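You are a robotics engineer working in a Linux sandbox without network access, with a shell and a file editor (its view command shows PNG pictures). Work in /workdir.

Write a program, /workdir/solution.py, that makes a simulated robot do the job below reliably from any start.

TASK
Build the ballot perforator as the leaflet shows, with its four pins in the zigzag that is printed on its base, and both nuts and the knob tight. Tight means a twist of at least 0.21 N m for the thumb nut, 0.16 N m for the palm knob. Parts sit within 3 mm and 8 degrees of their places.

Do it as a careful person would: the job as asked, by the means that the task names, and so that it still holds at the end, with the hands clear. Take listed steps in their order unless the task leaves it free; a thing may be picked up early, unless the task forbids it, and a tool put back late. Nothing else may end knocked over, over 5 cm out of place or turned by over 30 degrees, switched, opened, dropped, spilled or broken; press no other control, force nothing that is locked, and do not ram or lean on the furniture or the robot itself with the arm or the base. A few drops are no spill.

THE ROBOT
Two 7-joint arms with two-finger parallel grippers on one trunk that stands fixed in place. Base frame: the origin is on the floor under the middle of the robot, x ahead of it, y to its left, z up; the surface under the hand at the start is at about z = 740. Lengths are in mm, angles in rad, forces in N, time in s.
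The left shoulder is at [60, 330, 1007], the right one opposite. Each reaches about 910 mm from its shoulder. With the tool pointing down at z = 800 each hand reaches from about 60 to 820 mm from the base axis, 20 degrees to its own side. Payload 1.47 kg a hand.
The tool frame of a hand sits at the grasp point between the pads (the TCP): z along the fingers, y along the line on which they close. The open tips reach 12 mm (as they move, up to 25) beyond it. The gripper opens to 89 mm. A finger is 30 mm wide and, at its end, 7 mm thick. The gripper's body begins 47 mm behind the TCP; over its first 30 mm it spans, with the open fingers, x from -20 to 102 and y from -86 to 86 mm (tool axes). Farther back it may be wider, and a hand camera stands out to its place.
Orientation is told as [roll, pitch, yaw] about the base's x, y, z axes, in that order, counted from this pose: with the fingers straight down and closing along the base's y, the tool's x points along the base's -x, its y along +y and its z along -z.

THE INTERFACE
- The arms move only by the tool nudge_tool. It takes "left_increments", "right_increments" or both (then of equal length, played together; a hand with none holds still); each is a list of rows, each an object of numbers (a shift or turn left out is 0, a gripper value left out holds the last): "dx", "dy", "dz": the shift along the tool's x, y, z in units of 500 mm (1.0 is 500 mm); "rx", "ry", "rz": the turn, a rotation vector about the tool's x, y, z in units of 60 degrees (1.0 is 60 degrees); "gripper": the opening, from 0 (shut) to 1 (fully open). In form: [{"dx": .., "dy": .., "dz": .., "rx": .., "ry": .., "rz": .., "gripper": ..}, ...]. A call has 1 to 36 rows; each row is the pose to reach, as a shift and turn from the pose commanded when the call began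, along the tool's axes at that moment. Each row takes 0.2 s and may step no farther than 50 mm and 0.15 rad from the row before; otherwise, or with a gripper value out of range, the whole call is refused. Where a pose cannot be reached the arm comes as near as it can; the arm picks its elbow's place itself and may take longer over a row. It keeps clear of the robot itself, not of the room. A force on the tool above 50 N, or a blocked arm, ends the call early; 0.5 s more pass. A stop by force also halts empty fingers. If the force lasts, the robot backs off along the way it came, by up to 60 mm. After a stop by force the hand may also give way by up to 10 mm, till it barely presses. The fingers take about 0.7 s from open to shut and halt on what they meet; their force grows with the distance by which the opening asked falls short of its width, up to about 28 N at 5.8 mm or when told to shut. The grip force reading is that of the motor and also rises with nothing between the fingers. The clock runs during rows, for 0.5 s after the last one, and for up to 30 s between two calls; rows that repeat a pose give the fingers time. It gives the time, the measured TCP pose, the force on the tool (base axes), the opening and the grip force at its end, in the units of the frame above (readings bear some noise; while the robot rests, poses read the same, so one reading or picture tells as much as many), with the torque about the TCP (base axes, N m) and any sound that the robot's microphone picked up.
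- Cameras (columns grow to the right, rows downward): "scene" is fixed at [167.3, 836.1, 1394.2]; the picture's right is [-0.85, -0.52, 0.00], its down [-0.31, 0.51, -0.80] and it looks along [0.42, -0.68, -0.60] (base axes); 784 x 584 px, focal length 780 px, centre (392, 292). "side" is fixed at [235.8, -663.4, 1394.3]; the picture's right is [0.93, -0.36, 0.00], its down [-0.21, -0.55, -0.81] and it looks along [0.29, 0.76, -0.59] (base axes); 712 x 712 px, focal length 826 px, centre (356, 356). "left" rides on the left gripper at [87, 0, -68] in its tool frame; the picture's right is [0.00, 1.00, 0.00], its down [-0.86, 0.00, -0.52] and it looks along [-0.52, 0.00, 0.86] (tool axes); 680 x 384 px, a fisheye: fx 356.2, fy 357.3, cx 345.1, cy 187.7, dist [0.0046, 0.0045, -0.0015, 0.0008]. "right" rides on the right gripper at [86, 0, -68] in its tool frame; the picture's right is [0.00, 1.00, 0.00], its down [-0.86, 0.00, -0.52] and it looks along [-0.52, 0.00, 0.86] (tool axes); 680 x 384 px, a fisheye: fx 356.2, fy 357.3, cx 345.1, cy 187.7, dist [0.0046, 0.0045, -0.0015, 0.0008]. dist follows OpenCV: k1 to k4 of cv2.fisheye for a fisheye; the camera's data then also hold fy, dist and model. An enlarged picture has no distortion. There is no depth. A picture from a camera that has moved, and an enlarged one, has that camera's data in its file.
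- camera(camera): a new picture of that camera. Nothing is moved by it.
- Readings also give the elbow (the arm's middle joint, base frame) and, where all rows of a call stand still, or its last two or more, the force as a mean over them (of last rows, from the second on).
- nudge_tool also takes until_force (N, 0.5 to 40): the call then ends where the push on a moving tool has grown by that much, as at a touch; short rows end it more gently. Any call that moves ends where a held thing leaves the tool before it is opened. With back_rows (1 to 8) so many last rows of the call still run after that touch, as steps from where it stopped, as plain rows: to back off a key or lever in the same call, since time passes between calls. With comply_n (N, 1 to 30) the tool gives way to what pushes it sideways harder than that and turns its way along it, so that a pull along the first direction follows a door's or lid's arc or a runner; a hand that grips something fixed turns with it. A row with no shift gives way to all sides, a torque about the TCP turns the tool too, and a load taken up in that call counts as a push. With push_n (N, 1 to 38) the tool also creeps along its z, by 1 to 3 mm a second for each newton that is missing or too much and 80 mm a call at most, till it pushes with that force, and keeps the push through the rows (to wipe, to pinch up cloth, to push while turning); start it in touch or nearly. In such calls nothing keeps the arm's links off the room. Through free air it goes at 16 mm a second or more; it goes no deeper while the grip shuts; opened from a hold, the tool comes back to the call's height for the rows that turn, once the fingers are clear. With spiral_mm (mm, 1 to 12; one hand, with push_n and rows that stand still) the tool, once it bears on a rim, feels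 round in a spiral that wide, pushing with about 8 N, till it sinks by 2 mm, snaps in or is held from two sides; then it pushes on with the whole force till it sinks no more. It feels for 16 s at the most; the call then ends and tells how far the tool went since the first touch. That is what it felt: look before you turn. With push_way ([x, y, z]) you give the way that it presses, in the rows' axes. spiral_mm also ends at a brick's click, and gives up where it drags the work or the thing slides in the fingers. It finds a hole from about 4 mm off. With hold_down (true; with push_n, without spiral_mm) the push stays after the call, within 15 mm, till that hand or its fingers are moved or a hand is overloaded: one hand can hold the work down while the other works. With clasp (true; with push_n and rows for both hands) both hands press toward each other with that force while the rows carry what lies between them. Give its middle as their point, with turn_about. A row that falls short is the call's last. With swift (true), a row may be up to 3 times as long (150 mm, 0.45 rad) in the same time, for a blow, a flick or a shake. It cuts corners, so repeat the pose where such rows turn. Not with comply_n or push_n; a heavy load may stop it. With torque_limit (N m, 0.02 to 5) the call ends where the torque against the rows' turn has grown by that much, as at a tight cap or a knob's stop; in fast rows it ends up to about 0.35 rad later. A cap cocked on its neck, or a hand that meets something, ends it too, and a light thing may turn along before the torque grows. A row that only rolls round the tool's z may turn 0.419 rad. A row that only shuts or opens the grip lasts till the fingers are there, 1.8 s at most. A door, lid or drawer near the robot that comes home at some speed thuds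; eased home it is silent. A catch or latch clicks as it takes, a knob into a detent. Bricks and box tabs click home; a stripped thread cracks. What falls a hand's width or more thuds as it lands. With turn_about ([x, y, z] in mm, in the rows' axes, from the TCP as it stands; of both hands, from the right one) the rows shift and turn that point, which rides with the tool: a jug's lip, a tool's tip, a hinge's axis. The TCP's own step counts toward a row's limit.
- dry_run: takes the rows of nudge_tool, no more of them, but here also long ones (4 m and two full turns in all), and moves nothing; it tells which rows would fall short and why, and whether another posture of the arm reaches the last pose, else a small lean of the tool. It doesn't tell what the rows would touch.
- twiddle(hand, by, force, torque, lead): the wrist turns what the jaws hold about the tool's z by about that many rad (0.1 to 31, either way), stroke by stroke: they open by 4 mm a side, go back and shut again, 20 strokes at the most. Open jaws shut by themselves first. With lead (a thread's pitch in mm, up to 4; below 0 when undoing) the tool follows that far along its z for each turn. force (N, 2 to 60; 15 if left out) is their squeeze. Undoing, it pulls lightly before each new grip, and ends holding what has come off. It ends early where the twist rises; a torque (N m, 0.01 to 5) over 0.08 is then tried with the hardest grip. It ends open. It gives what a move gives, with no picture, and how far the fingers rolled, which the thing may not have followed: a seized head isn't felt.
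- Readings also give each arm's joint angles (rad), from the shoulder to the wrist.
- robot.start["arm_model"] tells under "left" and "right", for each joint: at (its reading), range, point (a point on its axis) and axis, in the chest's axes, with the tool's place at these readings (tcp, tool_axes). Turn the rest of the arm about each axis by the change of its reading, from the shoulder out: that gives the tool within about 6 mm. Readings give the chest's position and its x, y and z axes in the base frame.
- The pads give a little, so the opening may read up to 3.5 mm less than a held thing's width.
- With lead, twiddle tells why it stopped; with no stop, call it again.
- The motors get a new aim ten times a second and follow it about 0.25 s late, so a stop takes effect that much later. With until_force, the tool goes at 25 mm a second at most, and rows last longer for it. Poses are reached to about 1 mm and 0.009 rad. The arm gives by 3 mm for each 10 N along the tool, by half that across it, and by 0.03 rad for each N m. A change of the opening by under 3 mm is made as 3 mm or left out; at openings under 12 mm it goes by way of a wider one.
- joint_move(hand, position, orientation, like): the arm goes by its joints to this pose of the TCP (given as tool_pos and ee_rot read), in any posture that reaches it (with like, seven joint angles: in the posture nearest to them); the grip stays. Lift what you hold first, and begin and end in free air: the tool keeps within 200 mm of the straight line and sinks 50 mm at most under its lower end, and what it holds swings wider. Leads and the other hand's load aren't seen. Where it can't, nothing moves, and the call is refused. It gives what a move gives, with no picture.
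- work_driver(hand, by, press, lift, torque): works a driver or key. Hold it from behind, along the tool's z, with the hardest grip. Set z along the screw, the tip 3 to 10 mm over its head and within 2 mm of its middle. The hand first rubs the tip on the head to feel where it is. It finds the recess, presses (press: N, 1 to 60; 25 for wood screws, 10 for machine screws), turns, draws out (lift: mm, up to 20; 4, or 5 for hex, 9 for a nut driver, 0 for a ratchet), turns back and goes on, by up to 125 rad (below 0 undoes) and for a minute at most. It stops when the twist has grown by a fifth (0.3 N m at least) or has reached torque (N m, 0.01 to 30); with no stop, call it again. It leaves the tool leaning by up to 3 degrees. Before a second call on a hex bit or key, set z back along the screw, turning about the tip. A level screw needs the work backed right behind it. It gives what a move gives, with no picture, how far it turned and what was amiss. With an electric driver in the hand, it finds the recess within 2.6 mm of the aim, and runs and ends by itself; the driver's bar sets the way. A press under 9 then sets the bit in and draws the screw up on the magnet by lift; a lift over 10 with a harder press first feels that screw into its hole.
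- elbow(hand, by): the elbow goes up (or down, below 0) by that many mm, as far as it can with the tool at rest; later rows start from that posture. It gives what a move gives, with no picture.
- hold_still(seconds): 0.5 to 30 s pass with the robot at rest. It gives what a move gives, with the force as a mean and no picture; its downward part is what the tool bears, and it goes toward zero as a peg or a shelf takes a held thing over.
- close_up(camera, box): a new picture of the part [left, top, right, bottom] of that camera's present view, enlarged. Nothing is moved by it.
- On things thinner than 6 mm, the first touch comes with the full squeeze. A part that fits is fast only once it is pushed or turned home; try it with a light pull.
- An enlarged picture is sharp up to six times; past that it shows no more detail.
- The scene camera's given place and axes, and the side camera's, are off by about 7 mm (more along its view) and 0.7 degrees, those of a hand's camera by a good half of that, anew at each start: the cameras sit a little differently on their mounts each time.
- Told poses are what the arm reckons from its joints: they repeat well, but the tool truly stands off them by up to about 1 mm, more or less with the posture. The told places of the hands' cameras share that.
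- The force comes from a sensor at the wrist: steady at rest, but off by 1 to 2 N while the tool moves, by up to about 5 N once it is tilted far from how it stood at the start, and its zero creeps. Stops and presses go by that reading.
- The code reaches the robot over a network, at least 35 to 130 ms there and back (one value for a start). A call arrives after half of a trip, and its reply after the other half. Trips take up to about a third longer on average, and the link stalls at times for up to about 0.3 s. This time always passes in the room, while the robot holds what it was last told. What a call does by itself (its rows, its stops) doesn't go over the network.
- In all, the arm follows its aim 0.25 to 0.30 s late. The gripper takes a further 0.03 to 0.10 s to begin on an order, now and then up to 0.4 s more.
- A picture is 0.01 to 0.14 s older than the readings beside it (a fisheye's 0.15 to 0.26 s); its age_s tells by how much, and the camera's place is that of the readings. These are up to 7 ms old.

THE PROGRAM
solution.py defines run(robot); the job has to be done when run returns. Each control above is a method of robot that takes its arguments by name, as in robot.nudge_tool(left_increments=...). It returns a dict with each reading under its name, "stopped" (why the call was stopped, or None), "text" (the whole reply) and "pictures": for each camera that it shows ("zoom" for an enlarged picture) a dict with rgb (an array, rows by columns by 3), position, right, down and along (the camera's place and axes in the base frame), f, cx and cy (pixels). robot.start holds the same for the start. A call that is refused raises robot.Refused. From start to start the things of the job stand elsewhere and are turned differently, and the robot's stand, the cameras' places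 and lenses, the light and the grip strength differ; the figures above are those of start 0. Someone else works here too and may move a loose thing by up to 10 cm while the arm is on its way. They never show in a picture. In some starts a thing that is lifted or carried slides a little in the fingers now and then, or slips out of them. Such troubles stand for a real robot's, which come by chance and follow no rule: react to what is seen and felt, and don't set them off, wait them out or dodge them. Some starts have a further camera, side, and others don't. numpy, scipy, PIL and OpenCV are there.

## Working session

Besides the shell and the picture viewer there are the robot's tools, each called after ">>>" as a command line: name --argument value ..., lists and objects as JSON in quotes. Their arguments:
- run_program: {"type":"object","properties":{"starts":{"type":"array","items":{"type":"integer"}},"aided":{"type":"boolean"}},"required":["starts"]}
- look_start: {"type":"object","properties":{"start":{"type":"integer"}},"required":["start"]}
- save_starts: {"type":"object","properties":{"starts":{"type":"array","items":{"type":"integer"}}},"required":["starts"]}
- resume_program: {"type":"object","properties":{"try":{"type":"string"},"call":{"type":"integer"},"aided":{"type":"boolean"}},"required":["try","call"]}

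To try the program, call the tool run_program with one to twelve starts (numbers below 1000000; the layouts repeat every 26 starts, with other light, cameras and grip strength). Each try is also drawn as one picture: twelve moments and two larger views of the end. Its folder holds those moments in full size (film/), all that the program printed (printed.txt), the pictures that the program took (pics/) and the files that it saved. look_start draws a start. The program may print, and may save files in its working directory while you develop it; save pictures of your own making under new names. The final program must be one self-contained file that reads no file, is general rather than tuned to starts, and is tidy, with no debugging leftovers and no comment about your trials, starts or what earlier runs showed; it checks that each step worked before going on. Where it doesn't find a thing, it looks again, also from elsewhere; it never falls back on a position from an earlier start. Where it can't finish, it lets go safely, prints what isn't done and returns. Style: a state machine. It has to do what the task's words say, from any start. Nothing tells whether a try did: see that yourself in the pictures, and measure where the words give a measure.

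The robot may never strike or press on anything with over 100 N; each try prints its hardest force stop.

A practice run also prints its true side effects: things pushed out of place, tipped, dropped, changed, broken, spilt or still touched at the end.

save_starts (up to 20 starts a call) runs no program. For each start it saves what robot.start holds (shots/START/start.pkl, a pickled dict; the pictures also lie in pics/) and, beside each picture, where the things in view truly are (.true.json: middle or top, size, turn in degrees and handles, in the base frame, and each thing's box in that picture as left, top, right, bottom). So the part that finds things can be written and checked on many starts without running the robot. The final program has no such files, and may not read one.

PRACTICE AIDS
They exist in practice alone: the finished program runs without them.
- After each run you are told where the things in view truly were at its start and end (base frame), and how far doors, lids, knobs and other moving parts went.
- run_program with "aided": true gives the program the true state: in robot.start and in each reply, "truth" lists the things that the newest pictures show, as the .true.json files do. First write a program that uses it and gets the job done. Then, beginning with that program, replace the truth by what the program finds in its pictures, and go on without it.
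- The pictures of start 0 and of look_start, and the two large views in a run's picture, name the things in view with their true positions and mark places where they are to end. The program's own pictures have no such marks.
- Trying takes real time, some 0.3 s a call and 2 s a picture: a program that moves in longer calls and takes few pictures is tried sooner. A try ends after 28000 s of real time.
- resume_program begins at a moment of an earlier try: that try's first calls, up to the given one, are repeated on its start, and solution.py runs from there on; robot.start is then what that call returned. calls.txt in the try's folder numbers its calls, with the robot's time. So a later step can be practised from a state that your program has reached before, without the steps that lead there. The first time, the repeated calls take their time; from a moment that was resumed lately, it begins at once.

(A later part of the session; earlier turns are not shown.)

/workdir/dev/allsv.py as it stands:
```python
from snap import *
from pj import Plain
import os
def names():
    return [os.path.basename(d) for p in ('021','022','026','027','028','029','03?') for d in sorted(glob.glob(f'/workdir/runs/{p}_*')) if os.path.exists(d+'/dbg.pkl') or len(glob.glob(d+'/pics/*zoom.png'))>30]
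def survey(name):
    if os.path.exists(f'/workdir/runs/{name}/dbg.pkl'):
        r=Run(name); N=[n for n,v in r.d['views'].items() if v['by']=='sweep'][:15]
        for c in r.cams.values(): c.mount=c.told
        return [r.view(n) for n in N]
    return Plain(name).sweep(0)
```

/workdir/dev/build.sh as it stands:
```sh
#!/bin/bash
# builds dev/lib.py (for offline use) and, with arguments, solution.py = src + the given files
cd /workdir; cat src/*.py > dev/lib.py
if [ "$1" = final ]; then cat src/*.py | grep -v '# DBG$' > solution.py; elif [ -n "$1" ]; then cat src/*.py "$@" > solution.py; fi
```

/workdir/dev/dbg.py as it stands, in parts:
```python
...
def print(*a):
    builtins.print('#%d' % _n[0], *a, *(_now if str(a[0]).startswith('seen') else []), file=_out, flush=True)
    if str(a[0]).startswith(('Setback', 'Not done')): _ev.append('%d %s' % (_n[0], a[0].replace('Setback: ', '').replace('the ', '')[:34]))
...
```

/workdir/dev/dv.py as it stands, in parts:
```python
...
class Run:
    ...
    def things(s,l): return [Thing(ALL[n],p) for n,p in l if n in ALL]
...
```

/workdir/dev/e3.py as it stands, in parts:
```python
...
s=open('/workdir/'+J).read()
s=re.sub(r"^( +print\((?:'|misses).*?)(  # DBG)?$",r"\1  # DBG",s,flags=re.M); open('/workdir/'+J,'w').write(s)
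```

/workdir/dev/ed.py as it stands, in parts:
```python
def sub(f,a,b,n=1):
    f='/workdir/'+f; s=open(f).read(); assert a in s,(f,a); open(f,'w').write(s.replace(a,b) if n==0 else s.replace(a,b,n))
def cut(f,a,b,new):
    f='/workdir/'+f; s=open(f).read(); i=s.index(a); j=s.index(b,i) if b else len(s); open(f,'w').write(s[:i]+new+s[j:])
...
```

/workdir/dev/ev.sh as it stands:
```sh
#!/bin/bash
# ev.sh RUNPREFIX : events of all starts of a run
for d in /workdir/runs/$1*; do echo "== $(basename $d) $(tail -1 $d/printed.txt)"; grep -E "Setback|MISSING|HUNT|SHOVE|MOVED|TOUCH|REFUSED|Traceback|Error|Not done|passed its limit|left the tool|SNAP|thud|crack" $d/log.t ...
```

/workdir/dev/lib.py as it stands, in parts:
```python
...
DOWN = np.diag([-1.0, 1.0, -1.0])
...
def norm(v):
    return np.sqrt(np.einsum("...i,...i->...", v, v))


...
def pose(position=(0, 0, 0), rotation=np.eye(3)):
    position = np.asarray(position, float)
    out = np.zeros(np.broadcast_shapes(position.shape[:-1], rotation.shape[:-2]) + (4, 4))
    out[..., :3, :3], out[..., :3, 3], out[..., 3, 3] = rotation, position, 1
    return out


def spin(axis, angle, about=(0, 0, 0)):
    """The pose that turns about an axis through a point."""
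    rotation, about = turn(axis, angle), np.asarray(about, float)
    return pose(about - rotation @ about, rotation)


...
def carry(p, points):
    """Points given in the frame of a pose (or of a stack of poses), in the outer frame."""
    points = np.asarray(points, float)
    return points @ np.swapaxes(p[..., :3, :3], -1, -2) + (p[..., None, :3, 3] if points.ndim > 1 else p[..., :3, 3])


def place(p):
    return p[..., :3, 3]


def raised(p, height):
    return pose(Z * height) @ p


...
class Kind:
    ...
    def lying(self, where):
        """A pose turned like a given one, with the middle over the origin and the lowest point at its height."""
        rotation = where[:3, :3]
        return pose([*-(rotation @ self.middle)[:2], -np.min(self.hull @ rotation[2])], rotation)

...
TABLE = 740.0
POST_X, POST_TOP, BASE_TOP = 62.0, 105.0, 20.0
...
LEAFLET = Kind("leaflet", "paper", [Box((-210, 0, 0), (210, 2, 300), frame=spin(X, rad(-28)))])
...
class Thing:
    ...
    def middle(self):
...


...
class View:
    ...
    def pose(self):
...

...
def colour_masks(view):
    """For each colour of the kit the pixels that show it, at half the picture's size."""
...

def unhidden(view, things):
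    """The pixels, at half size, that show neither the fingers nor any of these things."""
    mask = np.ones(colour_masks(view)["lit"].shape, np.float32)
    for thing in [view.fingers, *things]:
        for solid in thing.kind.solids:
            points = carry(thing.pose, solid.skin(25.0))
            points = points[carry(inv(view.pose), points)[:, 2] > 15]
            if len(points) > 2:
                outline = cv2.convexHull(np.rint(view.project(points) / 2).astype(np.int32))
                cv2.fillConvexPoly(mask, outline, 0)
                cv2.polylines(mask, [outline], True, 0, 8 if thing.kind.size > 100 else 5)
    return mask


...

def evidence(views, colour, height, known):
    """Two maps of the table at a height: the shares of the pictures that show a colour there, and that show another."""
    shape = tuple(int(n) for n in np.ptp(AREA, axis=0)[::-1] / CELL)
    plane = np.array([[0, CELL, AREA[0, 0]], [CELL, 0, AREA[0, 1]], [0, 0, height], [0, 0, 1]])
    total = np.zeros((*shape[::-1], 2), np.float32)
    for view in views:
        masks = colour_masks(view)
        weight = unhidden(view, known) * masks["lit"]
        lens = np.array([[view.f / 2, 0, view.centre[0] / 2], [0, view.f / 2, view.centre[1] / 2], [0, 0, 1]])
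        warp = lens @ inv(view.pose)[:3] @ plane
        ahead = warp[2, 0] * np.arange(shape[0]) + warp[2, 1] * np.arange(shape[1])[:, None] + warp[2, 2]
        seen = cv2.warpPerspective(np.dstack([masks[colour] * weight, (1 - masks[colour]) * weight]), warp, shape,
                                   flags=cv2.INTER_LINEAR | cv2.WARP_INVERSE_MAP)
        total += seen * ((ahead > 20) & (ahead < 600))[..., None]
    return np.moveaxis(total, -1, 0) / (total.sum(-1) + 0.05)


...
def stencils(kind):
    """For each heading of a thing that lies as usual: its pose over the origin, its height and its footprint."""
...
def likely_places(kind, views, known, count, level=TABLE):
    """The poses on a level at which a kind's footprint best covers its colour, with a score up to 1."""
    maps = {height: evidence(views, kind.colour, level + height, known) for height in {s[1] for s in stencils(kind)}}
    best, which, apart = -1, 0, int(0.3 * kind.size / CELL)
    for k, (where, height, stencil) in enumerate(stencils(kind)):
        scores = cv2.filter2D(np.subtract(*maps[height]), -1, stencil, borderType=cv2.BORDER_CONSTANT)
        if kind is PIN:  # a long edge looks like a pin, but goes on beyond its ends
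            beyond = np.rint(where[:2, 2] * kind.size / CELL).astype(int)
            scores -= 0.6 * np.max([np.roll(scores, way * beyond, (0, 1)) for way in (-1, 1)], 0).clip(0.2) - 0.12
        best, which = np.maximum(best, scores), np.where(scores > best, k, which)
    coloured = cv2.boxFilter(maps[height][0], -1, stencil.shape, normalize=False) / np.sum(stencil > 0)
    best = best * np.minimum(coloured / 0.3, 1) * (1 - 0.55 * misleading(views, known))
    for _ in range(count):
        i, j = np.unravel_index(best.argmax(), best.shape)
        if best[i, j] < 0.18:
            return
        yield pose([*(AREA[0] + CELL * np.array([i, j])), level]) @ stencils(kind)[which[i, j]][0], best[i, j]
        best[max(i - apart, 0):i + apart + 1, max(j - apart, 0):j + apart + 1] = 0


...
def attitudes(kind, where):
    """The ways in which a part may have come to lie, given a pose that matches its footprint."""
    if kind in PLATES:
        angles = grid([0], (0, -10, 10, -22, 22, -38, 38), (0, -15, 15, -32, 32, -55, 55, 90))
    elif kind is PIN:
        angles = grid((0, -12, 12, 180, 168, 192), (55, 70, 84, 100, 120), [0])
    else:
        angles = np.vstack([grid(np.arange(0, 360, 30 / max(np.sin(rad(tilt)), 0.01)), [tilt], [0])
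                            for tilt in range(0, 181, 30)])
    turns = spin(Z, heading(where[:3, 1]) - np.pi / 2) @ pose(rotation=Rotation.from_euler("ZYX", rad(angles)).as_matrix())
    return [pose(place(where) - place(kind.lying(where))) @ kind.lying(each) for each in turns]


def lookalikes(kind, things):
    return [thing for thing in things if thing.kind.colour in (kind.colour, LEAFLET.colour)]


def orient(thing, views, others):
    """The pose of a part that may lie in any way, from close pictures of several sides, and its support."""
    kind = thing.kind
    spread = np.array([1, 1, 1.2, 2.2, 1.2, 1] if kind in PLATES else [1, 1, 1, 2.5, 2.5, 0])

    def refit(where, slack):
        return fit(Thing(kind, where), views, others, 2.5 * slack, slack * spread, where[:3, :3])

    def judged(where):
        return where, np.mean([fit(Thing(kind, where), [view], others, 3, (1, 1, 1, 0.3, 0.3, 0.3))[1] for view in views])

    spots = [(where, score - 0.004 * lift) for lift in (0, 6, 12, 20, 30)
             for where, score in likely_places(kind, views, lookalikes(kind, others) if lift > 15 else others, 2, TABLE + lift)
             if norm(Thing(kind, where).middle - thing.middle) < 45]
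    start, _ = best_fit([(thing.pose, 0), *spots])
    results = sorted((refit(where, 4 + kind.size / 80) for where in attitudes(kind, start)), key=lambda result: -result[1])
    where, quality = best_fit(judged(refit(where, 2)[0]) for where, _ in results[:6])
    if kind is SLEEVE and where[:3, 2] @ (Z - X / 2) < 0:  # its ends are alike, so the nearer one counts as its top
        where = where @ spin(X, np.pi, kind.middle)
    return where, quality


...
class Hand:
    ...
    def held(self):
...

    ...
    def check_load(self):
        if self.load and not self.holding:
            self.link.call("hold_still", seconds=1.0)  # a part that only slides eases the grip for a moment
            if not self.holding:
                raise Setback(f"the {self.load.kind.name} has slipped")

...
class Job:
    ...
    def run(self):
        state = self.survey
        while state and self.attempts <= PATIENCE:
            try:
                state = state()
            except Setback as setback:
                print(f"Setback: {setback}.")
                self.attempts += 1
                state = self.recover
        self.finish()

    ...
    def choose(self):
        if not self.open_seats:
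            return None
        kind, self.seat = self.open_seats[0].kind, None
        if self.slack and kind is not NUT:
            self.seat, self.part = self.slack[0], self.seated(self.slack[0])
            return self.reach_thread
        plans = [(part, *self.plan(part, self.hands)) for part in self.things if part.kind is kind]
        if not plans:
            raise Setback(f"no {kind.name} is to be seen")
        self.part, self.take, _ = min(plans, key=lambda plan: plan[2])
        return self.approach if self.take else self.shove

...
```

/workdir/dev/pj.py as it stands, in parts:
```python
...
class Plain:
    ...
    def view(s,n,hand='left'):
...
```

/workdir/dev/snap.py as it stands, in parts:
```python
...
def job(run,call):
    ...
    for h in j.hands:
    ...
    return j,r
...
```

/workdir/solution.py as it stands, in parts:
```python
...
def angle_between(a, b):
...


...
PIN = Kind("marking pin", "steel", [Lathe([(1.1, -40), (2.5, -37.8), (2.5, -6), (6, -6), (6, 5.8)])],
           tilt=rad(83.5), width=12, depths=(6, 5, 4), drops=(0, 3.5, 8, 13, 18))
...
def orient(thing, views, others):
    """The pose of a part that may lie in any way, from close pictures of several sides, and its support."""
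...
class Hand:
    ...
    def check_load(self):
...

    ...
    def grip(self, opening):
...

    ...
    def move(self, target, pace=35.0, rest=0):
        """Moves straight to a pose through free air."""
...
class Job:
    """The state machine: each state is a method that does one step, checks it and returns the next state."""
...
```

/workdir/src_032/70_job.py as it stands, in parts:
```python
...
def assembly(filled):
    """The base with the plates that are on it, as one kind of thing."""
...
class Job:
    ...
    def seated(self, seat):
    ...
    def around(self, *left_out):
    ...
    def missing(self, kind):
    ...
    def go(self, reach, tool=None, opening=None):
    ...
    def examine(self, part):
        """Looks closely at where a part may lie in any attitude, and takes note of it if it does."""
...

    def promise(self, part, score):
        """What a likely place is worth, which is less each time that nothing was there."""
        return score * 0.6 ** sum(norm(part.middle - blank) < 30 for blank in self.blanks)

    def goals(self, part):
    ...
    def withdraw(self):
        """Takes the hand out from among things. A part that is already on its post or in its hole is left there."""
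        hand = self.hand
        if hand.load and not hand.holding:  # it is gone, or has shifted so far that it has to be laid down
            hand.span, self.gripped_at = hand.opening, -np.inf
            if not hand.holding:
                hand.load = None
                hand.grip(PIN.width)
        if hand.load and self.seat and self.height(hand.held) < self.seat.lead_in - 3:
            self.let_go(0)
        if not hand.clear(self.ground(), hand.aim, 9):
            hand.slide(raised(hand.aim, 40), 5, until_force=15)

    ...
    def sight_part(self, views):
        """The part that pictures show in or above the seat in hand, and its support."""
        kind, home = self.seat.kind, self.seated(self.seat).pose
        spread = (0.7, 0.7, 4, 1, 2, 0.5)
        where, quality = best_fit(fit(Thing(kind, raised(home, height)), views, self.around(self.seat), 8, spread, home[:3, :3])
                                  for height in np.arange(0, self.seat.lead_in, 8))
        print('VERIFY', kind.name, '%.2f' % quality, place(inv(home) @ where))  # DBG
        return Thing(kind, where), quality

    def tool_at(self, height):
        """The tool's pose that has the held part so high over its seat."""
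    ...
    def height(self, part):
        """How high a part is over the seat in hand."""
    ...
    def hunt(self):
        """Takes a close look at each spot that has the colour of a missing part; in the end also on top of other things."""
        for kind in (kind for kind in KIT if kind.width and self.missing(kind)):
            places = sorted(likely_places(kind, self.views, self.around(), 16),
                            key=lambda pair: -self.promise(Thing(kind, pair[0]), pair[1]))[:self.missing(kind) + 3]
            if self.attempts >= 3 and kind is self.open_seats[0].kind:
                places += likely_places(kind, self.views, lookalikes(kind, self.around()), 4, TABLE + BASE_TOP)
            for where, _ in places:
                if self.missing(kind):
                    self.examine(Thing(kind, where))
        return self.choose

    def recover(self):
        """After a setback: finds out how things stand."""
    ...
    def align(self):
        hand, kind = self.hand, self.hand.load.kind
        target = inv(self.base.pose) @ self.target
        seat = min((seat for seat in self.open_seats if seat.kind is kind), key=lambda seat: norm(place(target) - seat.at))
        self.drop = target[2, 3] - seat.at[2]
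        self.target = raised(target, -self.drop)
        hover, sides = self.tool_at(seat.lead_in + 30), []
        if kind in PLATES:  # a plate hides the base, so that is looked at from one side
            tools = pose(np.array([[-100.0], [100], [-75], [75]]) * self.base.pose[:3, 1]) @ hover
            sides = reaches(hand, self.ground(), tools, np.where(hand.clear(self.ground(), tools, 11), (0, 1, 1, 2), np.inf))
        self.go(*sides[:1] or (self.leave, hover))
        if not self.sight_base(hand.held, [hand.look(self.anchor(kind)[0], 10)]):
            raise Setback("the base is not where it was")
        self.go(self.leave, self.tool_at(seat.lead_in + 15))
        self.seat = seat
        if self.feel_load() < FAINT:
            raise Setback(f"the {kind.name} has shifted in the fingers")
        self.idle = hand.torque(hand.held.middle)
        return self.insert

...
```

```bash
cd /workdir/dev && python - <<'EOF'
from ed import *
sub(F, '''def unhidden(view, things):
    """The pixels, at half size, that show neither the fingers nor any of these things."""
    mask = np.ones(colour_masks(view)["lit"].shape, np.float32)
    for thing in [view.fingers, *things]:
''', '''def unhidden(view, things, backdrops=()):
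    """The pixels, at half size, that show neither the fingers nor any of these things but the backdrops among them."""
    mask = np.ones(colour_masks(view)["lit"].shape, np.float32)
    for thing in [*sorted(things, key=lambda thing: thing.pose[2, 3]), view.fingers]:
''')
sub(F, '''                cv2.fillConvexPoly(mask, outline, 0)
                cv2.polylines(mask, [outline], True, 0, 8 if thing.kind.size > 100 else 5)
''', '''                cv2.fillConvexPoly(mask, outline, float(thing in backdrops))
                if thing not in backdrops:
                    cv2.polylines(mask, [outline], True, 0, 8 if thing.kind.size > 100 else 5)
''')
sub(F, "def evidence(views, colour, height, known):", "def evidence(views, colour, height, known, backdrops=()):")
sub(F, "weight = unhidden(view, known) * masks", "weight = unhidden(view, known, backdrops) * masks")
sub(F, '''    maps = {height: evidence(views, kind.colour, level + height, known) for height in {s[1] for s in stencils(kind)}}
''', '''    backdrops = [thing for thing in known if level > TABLE + 15 and thing.kind.colour not in (kind.colour, LEAFLET.colour)]
    maps = {height: evidence(views, kind.colour, level + height, known, backdrops) for height in {s[1] for s in stencils(kind)}}
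''')
sub(F, '''def lookalikes(kind, things):
    return [thing for thing in things if thing.kind.colour in (kind.colour, LEAFLET.colour)]


''', '')
sub(F, '''    return [pose(place(where) - place(kind.lying(where))) @ kind.lying(each) for each in turns]
''', '''    foot, height = place(where) - place(kind.lying(where)), Thing(kind, where).middle[2]
    poses = [pose(foot) @ kind.lying(each) for each in turns]
    if kind.round:
        return poses
    return [raised(each, max(height - Thing(kind, each).middle[2], TABLE - foot[2])) for each in poses]
''')
sub(F, '''    spots = [(where, score - 0.004 * lift) for lift in (0, 6, 12, 20, 30)
             for where, score in likely_places(kind, views, lookalikes(kind, others) if lift > 15 else others, 2, TABLE + lift)
''', '''    foot = carry(thing.pose, kind.hull)[:, 2].min()
    spots = [(where, score - 0.004 * abs(level - foot)) for level in max(foot - 12, TABLE) + np.array([0, 6, 12, 20, 30])
             for where, score in likely_places(kind, views, others, 2, level)
''')
sub(J, '''    def promise(self, part, score):
        """What a likely place is worth, which is less each time that nothing was there."""
        return score * 0.6 ** sum(norm(part.middle - blank) < 30 for blank in self.blanks)
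''', '''    def candidates(self, kind, lifts, count):
        """The likeliest places of a kind of part at some heights. A place counts less each time that nothing was there."""
        scores = {Thing(kind, where): score for lift in lifts
                  for where, score in likely_places(kind, self.views, self.around(), 16, TABLE + lift)}
        chosen = []
        for part in sorted(scores, key=lambda part: -scores[part] * 0.6 ** sum(norm(part.middle - b) < 30 for b in self.blanks)):
            if all(norm((part.middle - other.middle)[:2]) > 0.3 * kind.size for other in chosen):
                chosen.append(part)
        return chosen[:count]

    def perches(self, kind):
        """The places on the uppermost plate at which a small part would stay lying."""
        top = max(solid.hull[:, 2].max() for solid in assembly(self.filled).solids if isinstance(solid, Box))
        return [Thing(kind, self.base.pose @ pose((x, 0, top)) @ kind.lying(spin(Y, kind.tilt))) for x in (-26, 26) if kind.round]
''')
cut(J, '''            places = sorted(likely_places(kind, self.views, self.around(), 16),''', '''        return self.choose

    def recover''', '''            parts = self.candidates(kind, [0], self.missing(kind) + 3)
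            if self.attempts >= 2 and kind is self.open_seats[0].kind:
                parts += self.candidates(kind, np.arange(BASE_TOP, POST_TOP, 16), 3) + self.perches(kind)
            for part in parts:
                if self.missing(kind):
                    self.examine(part)
''')
sub(J, '''        if hand.load and self.seat and self.height(hand.held) < self.seat.lead_in - 3:
''', '''        if hand.load and self.seat and norm(hand.held.middle - self.seated(self.seat).middle) < self.seat.lead_in - 3:
''')
sub(J, '''        self.drop = target[2, 3] - seat.at[2]
''', '''        self.seat, self.drop = seat, target[2, 3] - seat.at[2]
''')
sub(J, '''        self.go(self.leave, self.tool_at(seat.lead_in + 15))
        self.seat = seat
''', '''        self.go(self.leave, self.tool_at(seat.lead_in + 15))
''')
sub(J, '''        return Thing(kind, where), quality

    def tool_at''', '''        return Thing(kind, where), quality * (where[2, 3] > home[2, 3] - 5.5)  # what lies lower is the plate below

    def tool_at''')
EOF
cat ed.py; cd ..; dev/build.sh; grep -n "def hunt" -A16 src/70_job.py
```

```text
def sub(f,a,b,n=1):
    f='/workdir/'+f; s=open(f).read(); assert a in s,(f,a); open(f,'w').write(s.replace(a,b) if n==0 else s.replace(a,b,n))
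def cut(f,a,b,new):
    f='/workdir/'+f; s=open(f).read(); i=s.index(a); j=s.index(b,i) if b else len(s); open(f,'w').write(s[:i]+new+s[j:])
G,A,SH,P,V,F,GR,H,PL,J=['src/'+n+'.py' for n in '10_geometry 20_arm 30_shapes 35_parts 40_vision 45_finding 50_ground 55_hand 60_plan 70_job'.split()]
288:    def hunt(self):
289-        """Takes a close look at each spot that has the colour of a missing part; in the end also on top of other things."""
290-        for kind in (kind for kind in KIT if kind.width and self.missing(kind)):
291-            parts = self.candidates(kind, [0], self.missing(kind) + 3)
292-            if self.attempts >= 2 and kind is self.open_seats[0].kind:
293-                parts += self.candidates(kind, np.arange(BASE_TOP, POST_TOP, 16), 3) + self.perches(kind)
294-            for part in parts:
295-                if self.missing(kind):
296-                    self.examine(part)
297-        return self.choose
298-
299-    def recover(self):
300-        """After a setback: finds out how things stand."""
301-        self.withdraw()
302-        if not self.open_seats:
303-            return self.survey
304-        if self.hand.load:
```

```bash
cd /workdir/dev && cat dbg.py > chaos.py && cat >> chaos.py <<'EOF'


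# ---- practice only: parts are let fall over the assembly, to exercise the recovery
_align = Job.align; _fallen = set()
def _align2(self):
    r = _align(self); hand = self.hand; kind = hand.load.kind; k = len(self.filled)
    rng = np.random.default_rng(int(abs(self.base.pose[0, 3] // 10 * 100 + self.base.pose[1, 3] // 10)) + 7919 * k + _SEED)
    if k in _fallen or rng.random() > _P_DROP[kind.name]: return r
    _fallen.add(k)
    if kind.round: to = np.array([rng.choice([-1, 1]) * rng.uniform(15, 40), rng.uniform(-10, 10)])
    else: to = np.array([rng.uniform(-30, 30), rng.uniform(-35, 35)])
    hand.move(raised(hand.aim, 10 if kind is not PIN else 5))
    shift = self.base.pose[:3, :2] @ (to - self.seat.at[:2])
    hand.move(pose(shift) @ hand.aim)
    print('CHAOS', kind.name, to)
    hand.grip(kind.width + 8); hand.grip(0); hand.check_load()
    return r
Job.align = _align2
_SEED = 0
_P_DROP = {'die plate': .2, 'guide plate': .2, 'buffer sleeve': .3, 'pin plate': .25, 'marking pin': .2, 'press plate': .4, 'thumb nut': .4, 'palm knob': .8}
EOF
cd .. && dev/build.sh dev/chaos.py && python -c "import solution" && sed -i 's/Setback|MISSING/CHAOS|Setback|MISSING/' dev/ev.sh && cat > dev/t_orient.py <<'EOF'
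"""re-run orient on the logged hunts"""
from allsv import *
import re
for name in [n for n in names() if os.path.exists(f'/workdir/runs/{n}/dbg.pkl') and n[:3] in sys.argv[3].split(',')][int(sys.argv[1])::int(sys.argv[2])]:
    for l in open(f'/workdir/runs/{name}/log.txt'):
        m=re.match(r'#(\d+) HUNT (.*) (\d\.\d\d) \[(.*)\] tilt (\d+)',l)
        if not m or 'plate' not in m[2] and int(m[1])%4: continue
        n=int(m[1]); K=ALL[m[2]]; mid=np.array(m[4].split(),float)
        try: j,r=job(name,n-1)
        except Exception as e: print(name,e); continue
        V=[r.view(k) for k in sorted(k for k in r.d['views'] if k<=n)[-3:]]
        others=[t for t in j.around() if not (t.kind is K and t in j.things)]
        P=[w for w,s in likely_places(K,V,others,3) if norm(Thing(K,w).middle-mid)<40]
        if not P: print(name,n,K.name,m[3],'no place'); continue
        w,q=orient(Thing(K,P[0]),V,others)
        print(name,n,K.name,m[3],m[5],'-> %.2f'%q,'%.0f'%np.degrees(angle_between(w[:3,2],Z)),'d%.1f'%norm(Thing(K,w).middle-mid),flush=True)
EOF
cd dev; for i in 0 1; do OMP_NUM_THREADS=1 python t_orient.py $i 2 027,028,030,032 > /tmp/o$i.txt 2>&1 & done; wait; cat /tmp/o[01].txt
```

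```text
027_start15 108 die plate 0.74 0 -> 0.74 0 d0.0
028_start18 284 buffer sleeve 0.77 91 -> 0.76 88 d0.4
028_start18 606 press plate 0.77 0 -> 0.78 0 d0.0
028_start29 344 marking pin 0.64 83 -> 0.65 83 d0.0
028_start29 464 press plate 0.80 6 -> 0.81 6 d0.4
028_start36 65 die plate 0.86 3 -> 0.85 3 d0.0
028_start36 122 die plate 0.77 0 -> 0.77 0 d0.0
028_start36 160 guide plate 0.82 0 -> 0.81 0 d0.0
028_start36 215 guide plate 0.87 0 -> 0.87 0 d0.0
030_start2011 209 pin plate 0.87 0 -> 0.86 0 d0.0
030_start9010 244 marking pin 0.65 84 -> 0.65 84 d0.0
030_start9016 172 guide plate 0.68 0 -> 0.67 0 d0.0
032_start10012 113 die plate 0.78 0 -> 0.78 0 d0.0
032_start11019 300 marking pin 0.63 83 -> 0.64 83 d0.0
027_start16 158 pin plate 0.82 0 -> 0.82 0 d0.0
027_start16 210 pin plate 0.90 0 -> 0.90 0 d0.0
027_start16 222 pin plate 0.90 0 -> 0.90 0 d0.0
027_start16 279 pin plate 0.82 0 -> 0.81 0 d0.0
027_start18 140 guide plate 0.81 5 -> 0.81 5 d0.2
027_start18 188 guide plate 0.87 0 -> 0.87 0 d0.0
027_start18 524 marking pin 0.25 70 -> 0.28 69 d10.0
027_start18 980 marking pin 0.27 84 -> 0.26 83 d2.9
027_start18 992 marking pin 0.27 90 -> 0.26 91 d0.3
027_start18 1020 marking pin 0.50 no place
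027_start18 1032 marking pin 0.50 no place
028_start28 68 thumb nut 0.36 125 -> 0.44 89 d8.0
028_start28 125 die plate 0.82 5 -> 0.81 5 d0.0
028_start37 327 pin plate 0.89 0 -> 0.88 0 d0.0
028_start37 339 pin plate 0.89 0 -> 0.89 0 d0.0
028_start37 393 pin plate 0.87 0 -> 0.87 0 d0.0
028_start37 399 pin plate 0.87 0 -> 0.87 0 d0.0
028_start37 454 pin plate 0.88 0 -> 0.87 0 d0.0
028_start37 460 pin plate 0.87 0 -> 0.87 0 d0.0
028_start37 512 pin plate 0.86 0 -> 0.86 0 d0.0
028_start51 139 guide plate 0.81 2 -> 0.82 2 d0.0
030_start9009 233 pin plate 0.86 0 -> 0.86 0 d0.0
030_start9019 320 marking pin 0.65 84 -> 0.65 84 d0.0
032_start11011 352 marking pin 0.66 83 -> 0.67 83 d0.0
```

>>> run_program --starts '[20020,20021,20024,20027,20032,20034,20040,20042]' --aided true

```text
start 20020: the program ran to its end; ended at 2481 s after 1144 calls; force stops 0; side effects: pf buffer0 on the floor; picture: runs/034_start20020/film.png
truly, at the start (base frame, mm): perforator base middle [625.0, 168.0, 792.0], turned -88.0 degrees; die plate middle [465.0, 421.0, 753.0], turned 75.0 degrees; guide plate middle [689.0, 344.0, 751.0], turned 170.0 degrees; pin plate middle [459.0, -66.0, 744.0], turned -91.0 degrees; press plate middle [668.0, -157.0, 762.0], turned 83.0 degrees; marking pin middle [524.0, 60.0, 745.0], turned -33.0 degrees; marking pin middle [488.0, 134.0, 745.0], turned -59.0 degrees; marking pin middle [444.0, 215.0, 745.0], turned -90.0 degrees; marking pin middle [638.0, -291.0, 745.0], turned -136.0 degrees; buffer sleeve middle [503.0, 186.0, 750.0], turned -67.0 degrees; buffer sleeve middle [725.0, 503.0, 750.0], turned 179.0 degrees; thumb nut middle [750.0, 15.0, 747.0], turned 88.0 degrees; thumb nut middle [716.0, -38.0, 747.0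], turned 148.0 degrees; palm knob middle [782.0, -123.0, 756.0], turned -147.0 degrees; plate rest middle [551.0, 401.0, 746.0], turned -97.0 degrees; plate rest middle [600.0, -97.0, 746.0], turned -92.0 degrees
truly, at the end (base frame, mm): perforator base middle [625.0, 168.0, 792.0], turned -88.0 degrees; die plate middle [625.0, 167.0, 764.0], turned 93.0 degrees; guide plate middle [625.0, 167.0, 773.0], turned 92.0 degrees; pin plate middle [459.0, -66.0, 744.0], turned -91.0 degrees; press plate middle [668.0, -157.0, 762.0], turned 83.0 degrees; marking pin middle [524.0, 60.0, 745.0], turned -33.0 degrees; marking pin middle [469.0, 131.0, 745.0], turned -54.0 degrees; marking pin middle [444.0, 215.0, 745.0], turned -90.0 degrees; marking pin middle [638.0, -291.0, 745.0], turned -136.0 degrees; buffer sleeve middle [156.0, 239.0, 10.0], turned -76.0 degrees; buffer sleeve middle [627.0, 105.0, 788.0], turned 129.0 degrees; thumb nut middle [750.0, 15.0, 747.0], turned 88.0 degrees; thumb nut middle [716.0, -38.0, 747.0], turned 148.0 degrees; palm knob middle [782.0, -123.0, 756.0], turned -147.0 degrees; plate rest middle [551.0, 401.0, 746.0], turned -97.0 degrees
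filled 3 real 2775 cpu 653 events 16

start 20021: the program ran to its end; ended at 2028 s after 1228 calls; force stops 0; side effects: none; picture: runs/034_start20021/film.png
truly, at the start (base frame, mm): perforator base middle [513.0, 117.0, 792.0], turned 131.0 degrees; die plate middle [418.0, 411.0, 744.0], turned 0.0 degrees; guide plate middle [662.0, 325.0, 754.0], turned 68.0 degrees; pin plate middle [373.0, -50.0, 744.0], turned -13.0 degrees; press plate middle [728.0, -115.0, 750.0], turned -79.0 degrees; marking pin middle [786.0, 374.0, 745.0], turned -161.0 degrees; marking pin middle [565.0, 262.0, 745.0], turned 0.0 degrees; marking pin middle [783.0, 228.0, 745.0], turned -91.0 degrees; marking pin middle [869.0, -110.0, 745.0], turned -110.0 degrees; buffer sleeve middle [657.0, 89.0, 750.0], turned 127.0 degrees; buffer sleeve middle [728.0, 511.0, 750.0], turned 112.0 degrees; thumb nut middle [776.0, -39.0, 747.0], turned -170.0 degrees; thumb nut middle [668.0, -286.0, 747.0], turned -152.0 degrees; palm knob middle [607.0, -209.0, 756.0], turned 132.0 degrees; plate rest middle [595.0, -95.0, 746.0], turned -90.0 degrees; plate rest middle [595.0, 375.0, 746.0], turned -90.0 degrees
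truly, at the end (base frame, mm): perforator base middle [514.0, 117.0, 792.0], turned 131.0 degrees; die plate middle [514.0, 116.0, 764.0], turned 130.0 degrees; guide plate middle [513.0, 116.0, 773.0], turned -49.0 degrees; pin plate middle [425.0, -37.0, 744.0], turned -49.0 degrees; press plate middle [728.0, -115.0, 750.0], turned -79.0 degrees; marking pin middle [786.0, 374.0, 745.0], turned -161.0 degrees; marking pin middle [565.0, 262.0, 745.0], turned 0.0 degrees; marking pin middle [783.0, 228.0, 745.0], turned -91.0 degrees; marking pin middle [869.0, -110.0, 745.0], turned -110.0 degrees; buffer sleeve middle [554.0, 69.0, 788.0], turned 142.0 degrees; buffer sleeve middle [473.0, 163.0, 788.0], turned -104.0 degrees; thumb nut middle [776.0, -39.0, 747.0], turned -170.0 degrees; thumb nut middle [668.0, -286.0, 747.0], turned -152.0 degrees; palm knob middle [607.0, -209.0, 756.0], turned 132.0 degrees
filled 4 real 3489 cpu 192 events 14

start 20024: the program ran to its end; ended at 1917 s after 1024 calls; force stops 0; side effects: none; picture: runs/034_start20024/film.png
truly, at the start (base frame, mm): perforator base middle [436.0, 173.0, 792.0], turned 178.0 degrees; die plate middle [593.0, 524.0, 754.0], turned -120.0 degrees; guide plate middle [811.0, 547.0, 745.0], turned 150.0 degrees; pin plate middle [494.0, -104.0, 744.0], turned 92.0 degrees; press plate middle [670.0, 61.0, 760.0], turned -45.0 degrees; marking pin middle [665.0, 380.0, 745.0], turned 139.0 degrees; marking pin middle [400.0, 342.0, 745.0], turned 143.0 degrees; marking pin middle [562.0, 341.0, 745.0], turned 179.0 degrees; marking pin middle [602.0, 345.0, 745.0], turned -171.0 degrees; buffer sleeve middle [743.0, 362.0, 750.0], turned -114.0 degrees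; buffer sleeve middle [725.0, 427.0, 750.0], turned 98.0 degrees; thumb nut middle [777.0, 19.0, 747.0], turned -161.0 degrees; thumb nut middle [743.0, -166.0, 747.0], turned -94.0 degrees; palm knob middle [802.0, -45.0, 756.0], turned -97.0 degrees; plate rest middle [625.0, 3.0, 746.0], turned -62.0 degrees
truly, at the end (base frame, mm): perforator base middle [436.0, 173.0, 792.0], turned 178.0 degrees; die plate middle [436.0, 174.0, 764.0], turned 178.0 degrees; guide plate middle [436.0, 173.0, 773.0], turned -2.0 degrees; pin plate middle [436.0, 173.0, 802.0], turned 178.0 degrees; press plate middle [436.0, 173.0, 817.0], turned -1.0 degrees; marking pin middle [404.0, 188.0, 795.0], turned -18.0 degrees; marking pin middle [448.0, 187.0, 795.0], turned -8.0 degrees; marking pin middle [469.0, 158.0, 795.0], turned 159.0 degrees; marking pin middle [425.0, 159.0, 795.0], turned -171.0 degrees; buffer sleeve middle [498.0, 172.0, 788.0], turned -146.0 degrees; buffer sleeve middle [375.0, 175.0, 788.0], turned 70.0 degrees; thumb nut middle [430.0, 22.0, 747.0], turned -39.0 degrees; thumb nut middle [374.0, 175.0, 836.0], turned -9.0 degrees; palm knob middle [802.0, -45.0, 756.0], turned -97.0 degrees
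filled 11 real 2435 cpu 251 events 14

start 20027: the program ran to its end; ended at 2090 s after 1124 calls; force stops 0; side effects: none; picture: runs/034_start20027/film.png
truly, at the start (base frame, mm): perforator base middle [616.0, 168.0, 792.0], turned -93.0 degrees; die plate middle [402.0, 346.0, 744.0], turned -60.0 degrees; guide plate middle [702.0, 408.0, 757.0], turned -79.0 degrees; pin plate middle [790.0, -138.0, 744.0], turned 2.0 degrees; press plate middle [597.0, -150.0, 762.0], turned 37.0 degrees; marking pin middle [437.0, 108.0, 745.0], turned 28.0 degrees; marking pin middle [781.0, 212.0, 745.0], turned 174.0 degrees; marking pin middle [611.0, 41.0, 745.0], turned -88.0 degrees; marking pin middle [518.0, 50.0, 745.0], turned -164.0 degrees; buffer sleeve middle [515.0, 146.0, 750.0], turned -45.0 degrees; buffer sleeve middle [770.0, 298.0, 750.0], turned -1.0 degrees; thumb nut middle [395.0, 174.0, 747.0], turned -124.0 degrees; thumb nut middle [653.0, -211.0, 747.0], turned 19.0 degrees; palm knob middle [700.0, -290.0, 756.0], turned 63.0 degrees; plate rest middle [605.0, -89.0, 746.0], turned -92.0 degrees; pin block middle [730.0, 140.0, 755.0], turned -90.0 degrees
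truly, at the end (base frame, mm): perforator base middle [608.0, 184.0, 792.0], turned -87.0 degrees; die plate middle [608.0, 183.0, 764.0], turned -87.0 degrees; guide plate middle [608.0, 183.0, 773.0], turned -87.0 degrees; pin plate middle [608.0, 184.0, 802.0], turned 94.0 degrees; press plate middle [608.0, 184.0, 828.0], turned 93.0 degrees; marking pin middle [596.0, 150.0, 795.0], turned 94.0 degrees; marking pin middle [623.0, 174.0, 795.0], turned 128.0 degrees; marking pin middle [620.0, 218.0, 795.0], turned 116.0 degrees; marking pin middle [593.0, 194.0, 795.0], turned 72.0 degrees; buffer sleeve middle [612.0, 123.0, 788.0], turned -27.0 degrees; buffer sleeve middle [605.0, 246.0, 788.0], turned 3.0 degrees; thumb nut middle [604.0, 246.0, 835.0], turned -52.0 degrees; thumb nut middle [612.0, 122.0, 835.0], turned 144.0 degrees; palm knob middle [608.0, 184.0, 844.0], turned -55.0 degrees
filled 13 real 3283 cpu 221 events 6

start 20032: the program ran to its end; ended at 1326 s after 725 calls; force stops 0; side effects: none; picture: runs/034_start20032/film.png
truly, at the start (base frame, mm): perforator base middle [614.0, 150.0, 792.0], turned -91.0 degrees; die plate middle [490.0, 443.0, 753.0], turned 10.0 degrees; guide plate middle [654.0, 346.0, 752.0], turned -96.0 degrees; pin plate middle [423.0, -135.0, 744.0], turned -66.0 degrees; press plate middle [622.0, -231.0, 760.0], turned 79.0 degrees; marking pin middle [627.0, 495.0, 745.0], turned -140.0 degrees; marking pin middle [707.0, 199.0, 745.0], turned 139.0 degrees; marking pin middle [500.0, 173.0, 745.0], turned 10.0 degrees; marking pin middle [781.0, 246.0, 745.0], turned 115.0 degrees; buffer sleeve middle [733.0, 386.0, 750.0], turned -31.0 degrees; buffer sleeve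 middle [727.0, 293.0, 750.0], turned 176.0 degrees; thumb nut middle [511.0, 33.0, 747.0], turned 97.0 degrees; thumb nut middle [690.0, -106.0, 747.0], turned 82.0 degrees; palm knob middle [896.0, -106.0, 756.0], turned 36.0 degrees; plate rest middle [575.0, -139.0, 746.0], turned -96.0 degrees; plate rest middle [595.0, 375.0, 746.0], turned -90.0 degrees
truly, at the end (base frame, mm): perforator base middle [614.0, 150.0, 792.0], turned -91.0 degrees; die plate middle [613.0, 150.0, 764.0], turned -91.0 degrees; guide plate middle [613.0, 150.0, 773.0], turned -90.0 degrees; pin plate middle [614.0, 149.0, 802.0], turned -91.0 degrees; press plate middle [615.0, 145.0, 855.0], turned -91.0 degrees; marking pin middle [600.0, 117.0, 795.0], turned 134.0 degrees; marking pin middle [628.0, 138.0, 795.0], turned -113.0 degrees; marking pin middle [600.0, 160.0, 795.0], turned 87.0 degrees; marking pin middle [628.0, 182.0, 795.0], turned 85.0 degrees; buffer sleeve middle [614.0, 211.0, 788.0], turned -14.0 degrees; buffer sleeve middle [613.0, 88.0, 788.0], turned 161.0 degrees; thumb nut middle [511.0, 33.0, 747.0], turned 97.0 degrees; thumb nut middle [690.0, -106.0, 747.0], turned 82.0 degrees; palm knob middle [896.0, -106.0, 756.0], turned 36.0 degrees
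filled 9 real 1738 cpu 127 events 4

start 20034: the program ran to its end; ended at 2605 s after 1257 calls; force stops 0; side effects: none; picture: runs/034_start20034/film.png
truly, at the start (base frame, mm): perforator base middle [470.0, 132.0, 792.0], turned -172.0 degrees; die plate middle [446.0, 272.0, 744.0], turned 4.0 degrees; guide plate middle [603.0, 448.0, 756.0], turned 118.0 degrees; pin plate middle [436.0, -60.0, 744.0], turned 55.0 degrees; press plate middle [603.0, -190.0, 762.0], turned -61.0 degrees; marking pin middle [645.0, 36.0, 745.0], turned 62.0 degrees; marking pin middle [638.0, -24.0, 745.0], turned -57.0 degrees; marking pin middle [756.0, -67.0, 745.0], turned -49.0 degrees; marking pin middle [733.0, 398.0, 745.0], turned -53.0 degrees; buffer sleeve middle [644.0, 238.0, 750.0], turned 163.0 degrees; buffer sleeve middle [624.0, 148.0, 750.0], turned 86.0 degrees; thumb nut middle [716.0, -136.0, 747.0], turned 14.0 degrees; thumb nut middle [806.0, -211.0, 747.0], turned -20.0 degrees; palm knob middle [733.0, -267.0, 756.0], turned 85.0 degrees; circuit board middle [620.0, -764.0, 760.0], turned -90.0 degrees; cell cradle middle [520.0, -844.0, 748.0], turned -90.0 degrees
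truly, at the end (base frame, mm): perforator base middle [470.0, 132.0, 792.0], turned -172.0 degrees; die plate middle [469.0, 132.0, 764.0], turned 8.0 degrees; guide plate middle [469.0, 132.0, 773.0], turned 8.0 degrees; pin plate middle [469.0, 131.0, 802.0], turned 8.0 degrees; press plate middle [470.0, 132.0, 817.0], turned 8.0 degrees; marking pin middle [460.0, 116.0, 795.0], turned -4.0 degrees; marking pin middle [434.0, 141.0, 795.0], turned -22.0 degrees; marking pin middle [504.0, 123.0, 795.0], turned -157.0 degrees; marking pin middle [478.0, 147.0, 795.0], turned -37.0 degrees; buffer sleeve middle [408.0, 123.0, 788.0], turned 171.0 degrees; buffer sleeve middle [531.0, 140.0, 788.0], turned 77.0 degrees; thumb nut middle [409.0, 123.0, 835.0], turned 154.0 degrees; thumb nut middle [531.0, 141.0, 834.0], turned -25.0 degrees; palm knob middle [479.0, 132.0, 844.0], turned 131.0 degrees; plate rest middle [532.0, 414.0, 746.0], turned -62.0 degrees
filled 12 real 4504 cpu 209 events 5

start 20040: the program ran to its end; ended at 2260 s after 1317 calls; force stops 0; side effects: none; picture: runs/034_start20040/film.png
truly, at the start (base frame, mm): perforator base middle [503.0, 155.0, 792.0], turned 170.0 degrees; die plate middle [526.0, 407.0, 756.0], turned -96.0 degrees; guide plate middle [635.0, 445.0, 754.0], turned 57.0 degrees; pin plate middle [446.0, 26.0, 752.0], turned -162.0 degrees; press plate middle [507.0, -150.0, 758.0], turned 128.0 degrees; marking pin middle [636.0, 204.0, 745.0], turned 21.0 degrees; marking pin middle [772.0, 424.0, 745.0], turned -3.0 degrees; marking pin middle [828.0, -185.0, 745.0], turned -83.0 degrees; marking pin middle [587.0, 273.0, 745.0], turned -78.0 degrees; buffer sleeve middle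 [464.0, 259.0, 750.0], turned 89.0 degrees; buffer sleeve middle [729.0, 354.0, 750.0], turned -66.0 degrees; thumb nut middle [639.0, 114.0, 747.0], turned 168.0 degrees; thumb nut middle [727.0, -216.0, 747.0], turned 39.0 degrees; palm knob middle [748.0, -3.0, 756.0], turned 55.0 degrees; plate rest middle [540.0, -42.0, 746.0], turned -107.0 degrees; plate rest middle [576.0, 380.0, 746.0], turned -99.0 degrees
truly, at the end (base frame, mm): perforator base middle [504.0, 155.0, 792.0], turned 170.0 degrees; die plate middle [503.0, 156.0, 764.0], turned 169.0 degrees; guide plate middle [503.0, 155.0, 773.0], turned -11.0 degrees; pin plate middle [504.0, 155.0, 802.0], turned 169.0 degrees; press plate middle [503.0, 155.0, 828.0], turned 170.0 degrees; marking pin middle [491.0, 144.0, 795.0], turned 153.0 degrees; marking pin middle [474.0, 175.0, 795.0], turned -19.0 degrees; marking pin middle [534.0, 135.0, 795.0], turned 127.0 degrees; marking pin middle [517.0, 167.0, 795.0], turned -4.0 degrees; buffer sleeve middle [443.0, 167.0, 788.0], turned 107.0 degrees; buffer sleeve middle [565.0, 145.0, 788.0], turned -79.0 degrees; thumb nut middle [565.0, 144.0, 835.0], turned 170.0 degrees; thumb nut middle [443.0, 167.0, 834.0], turned 64.0 degrees; palm knob middle [503.0, 155.0, 844.0], turned -134.0 degrees
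filled 13 real 4710 cpu 161 events 3

start 20042: the program ran to its end; ended at 2671 s after 1434 calls; force stops 2, the hardest at 326 N; side effects: none; picture: runs/034_start20042/film.png
truly, at the start (base frame, mm): perforator base middle [584.0, 134.0, 792.0], turned -84.0 degrees; die plate middle [508.0, 419.0, 756.0], turned -91.0 degrees; guide plate middle [710.0, 474.0, 745.0], turned -101.0 degrees; pin plate middle [443.0, -199.0, 744.0], turned -159.0 degrees; press plate middle [611.0, -60.0, 760.0], turned 166.0 degrees; marking pin middle [696.0, 339.0, 745.0], turned -156.0 degrees; marking pin middle [682.0, 129.0, 745.0], turned -44.0 degrees; marking pin middle [517.0, 267.0, 745.0], turned 114.0 degrees; marking pin middle [409.0, 27.0, 745.0], turned -62.0 degrees; buffer sleeve middle [412.0, 285.0, 750.0], turned -35.0 degrees; buffer sleeve middle [579.0, 272.0, 750.0], turned 123.0 degrees; thumb nut middle [784.0, -35.0, 747.0], turned 21.0 degrees; thumb nut middle [589.0, -249.0, 747.0], turned -118.0 degrees; palm knob middle [752.0, -153.0, 756.0], turned -65.0 degrees; plate rest middle [612.0, -99.0, 746.0], turned -79.0 degrees; plate rest middle [553.0, 419.0, 746.0], turned -91.0 degrees
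truly, at the end (base frame, mm): perforator base middle [584.0, 134.0, 792.0], turned -84.0 degrees; die plate middle [584.0, 134.0, 764.0], turned -84.0 degrees; guide plate middle [584.0, 134.0, 773.0], turned -84.0 degrees; pin plate middle [584.0, 134.0, 802.0], turned -84.0 degrees; press plate middle [584.0, 135.0, 828.0], turned 96.0 degrees; marking pin middle [573.0, 100.0, 795.0], turned 125.0 degrees; marking pin middle [594.0, 168.0, 795.0], turned 79.0 degrees; marking pin middle [599.0, 124.0, 795.0], turned 166.0 degrees; marking pin middle [569.0, 143.0, 795.0], turned 74.0 degrees; buffer sleeve middle [578.0, 196.0, 788.0], turned -60.0 degrees; buffer sleeve middle [590.0, 73.0, 788.0], turned 92.0 degrees; thumb nut middle [578.0, 196.0, 834.0], turned -152.0 degrees; thumb nut middle [590.0, 73.0, 835.0], turned -138.0 degrees; palm knob middle [584.0, 135.0, 844.0], turned 93.0 degrees; plate rest middle [553.0, 419.0, 746.0], turned -91.0 degrees
filled 13 real 3615 cpu 321 events 12
```

```bash
cd /workdir
for d in runs/034_*; do echo "== $d"; grep -E "CHAOS|Setback|HUNT|SHOVE|TOUCH|Traceback|Error|Not done|passed its limit" $d/log.txt | sed -E 's/ +/ /g; s/Setback: //; s/the //g; s/ F .*(passed its limit).*/ \1/; s/([0-9]{2,})\.[0-9]*/\1/g; s/(marking|buffer|thumb|palm) //; s/ plate/P/; s/is to be seen//; s/has slipped/slip/' | cut -c1-60 | head -$([ $d = runs/034_start20020 ] && echo 0 || echo 32) | tr '\n' ';'; echo; done
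```

```text
== runs/034_start20020

== runs/034_start20021
#72 CHAOS dieP [ 14 -25];#75 dieP slip.;#140 HUNT dieP 0.72 [557 179 753] tilt 23;#147 HUNT dieP 0.71 [557 179 753 ] tilt 23;#176 guideP is not where it was.;#225 HUNT guideP 0.73 [686 343 752] tilt 5;#280 guideP does not go in.;#339 CHAOS sleeve [-17 3.06];#342 sleeve slip.;#399 HUNT sleeve 0.83 [522 99 789] tilt 1;#516 no pinP .;#560 HUNT pinP 0.55 [491 138 832 ] tilt 32;#612 pinP does not go in.;#686 pinP does not go in.;#784 pinP does not go in.;#863 pinP does not go in.;#963 pinP does not go in.;#1042 pinP does not go in.;#1140 pinP does not go in.;#1219 pinP does not go in.;#1228 Not done: pinP not fitted, pin not fitted, marking pin;
== runs/034_start20024
#98 CHAOS guideP [19 9.82];#101 guideP slip.;#169 HUNT guideP 0.81 [398 133 766 ] tilt 18;#218 CHAOS sleeve [23 4.19];#221 sleeve slip.;#279 HUNT sleeve 0.84 [412 172 788] tilt 1;#490 CHAOS pressP [-12 -24];#493 pressP slip.;#549 HUNT pressP 0.76 [452 254 761] tilt 9;#555 HUNT pressP 0.76 [452 253 761] tilt 10;#555 SHOVE pressP [452 253 761] 2.472010936068676 [-74 8.61 ;#605 HUNT pressP 0.75 [383 264 761 ] tilt 1;#764 CHAOS nut [-34 -4.34];#767 nut slip.;#784 nut is not where it was.;#801 nut is not where it was.;#818 nut is not where it was.;#834 nut is not where it was.;#850 nut is not where it was.;#866 nut is not where it was.;#882 nut is not where it was.;#898 nut is not where it was.;#949 HUNT nut 0.81 [489 189 834] tilt 1;#1003 nut does not go in.;#1024 Not done: nut not tightened, thumb nut not fitted, pal;
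== runs/034_start20027
#262 base is not where it was.;#270 base is not where it was.;#291 HUNT pin 0.67 [468 56 744] tilt 83;#395 HUNT pin 0.64 [470 56 744] tilt 82;#570 right arm falls short of a pose.;#575 nut slip.;#628 HUNT nut 0.72 [445 50 746] tilt 179;#661 HUNT nut 0.68 [471 60 754] tilt 90;#678 nut slip.;#729 HUNT nut 0.77 [610 38 746] tilt 179;#740 nut slip.;#792 HUNT nut 0.77 [610 39 746] tilt 179;#823 HUNT nut 0.71 [473 60 755] tilt 90;
== runs/034_start20032
#166 CHAOS sleeve [22 2.51];#169 sleeve slip.;#231 HUNT sleeve 0.86 [614 126 787] tilt 0;#364 CHAOS pin [-22 -4.09];#367 pin slip.;#429 HUNT pin 0.71 [686 152 744] tilt 83;#560 CHAOS pressP [ 9.37 -1.76];#563 pressP slip.;#724 Not done: pressP not fitted, nut not fitted, thumb nut ;
== runs/034_start20034
#236 CHAOS pin [29 3.38];#239 pin slip.;#300 HUNT pin 0.68 [452 12 744 ] tilt 83;#407 CHAOS pressP [ 9.49 28];#410 pressP slip.;#466 HUNT pressP 0.77 [464 37 761 ] tilt 8;#520 CHAOS nut [27 -1.44];#523 nut slip.;#578 HUNT nut 0.84 [439 129 834] tilt 0;#829 CHAOS knob [-17 -1.58];#832 knob slip.;#895 HUNT knob 0.39 [227 -49 795] tilt 125;#905 HUNT knob 0.29 [245 77 813] tilt 82;#914 HUNT knob 0.36 [260 -56 854] tilt 105;#920 HUNT knob 0.79 [487 133 843] tilt 0;#1257 Not done: knob not fitted.;
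== runs/034_start20040
#183 pinP is not where it was.;#230 HUNT pinP 0.87 [388 22 743] tilt 0;#247 CHAOS pinP [13 5.31];#250 pinP slip.;#307 HUNT pinP 0.88 [464 40 753 ] tilt 7;#533 CHAOS nut [-38 -2.1 ];#536 nut slip.;#591 HUNT nut 0.79 [543 150 834] tilt 1;
== runs/034_start20042
#72 CHAOS dieP [ 22 -10];#75 dieP slip.;#135 HUNT dieP 0.80 [566 104 764] tilt 0;#210 CHAOS sleeve [-19 -4.96];#213 sleeve slip.;#269 HUNT sleeve 0.85 [578 152 788] tilt 0;#310 CHAOS sleeve [-22 1.66];#313 sleeve slip.;#369 HUNT sleeve 0.85 [583 156 788] tilt 0;#566 CHAOS pin [-15 -2.96];#569 pin slip.;#626 HUNT pin 0.23 [872 -84 745] tilt 90;#640 HUNT pin 0.39 [1022 417 768] tilt 94;#649 HUNT pin 0.29 [948 -85 748 ] tilt 100;#661 HUNT pin 0.27 [871 -83 744] tilt 86;#673 HUNT pin 0.47 [553 137 788 ] tilt 122;#682 HUNT pin 0.76 [592 170 811] tilt 83;#728 right arm falls short of a pose.;#766 right arm falls short of a pose.;#873 CHAOS nut [25 4.26];#876 nut slip.;#930 HUNT nut 0.83 [590 108 835] tilt 0;#1072 CHAOS knob [26 -9.45];#1075 knob slip.;#1136 HUNT knob 0.36 [224 81 796] tilt 49;#1151 HUNT knob 0.32 [225 -48 802] tilt 127;#1160 HUNT knob 0.28 [264 -85 855 ] tilt 61;#1167 HUNT knob 0.47 [594 128 831] tilt 76;#1173 HUNT knob 0.83 [576 104 844 ] tilt 0;#1224 knob does not go in.;#1231 l joint p 752 86 798 passed its limit;#1231 left arm was stopped on its way.;
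```

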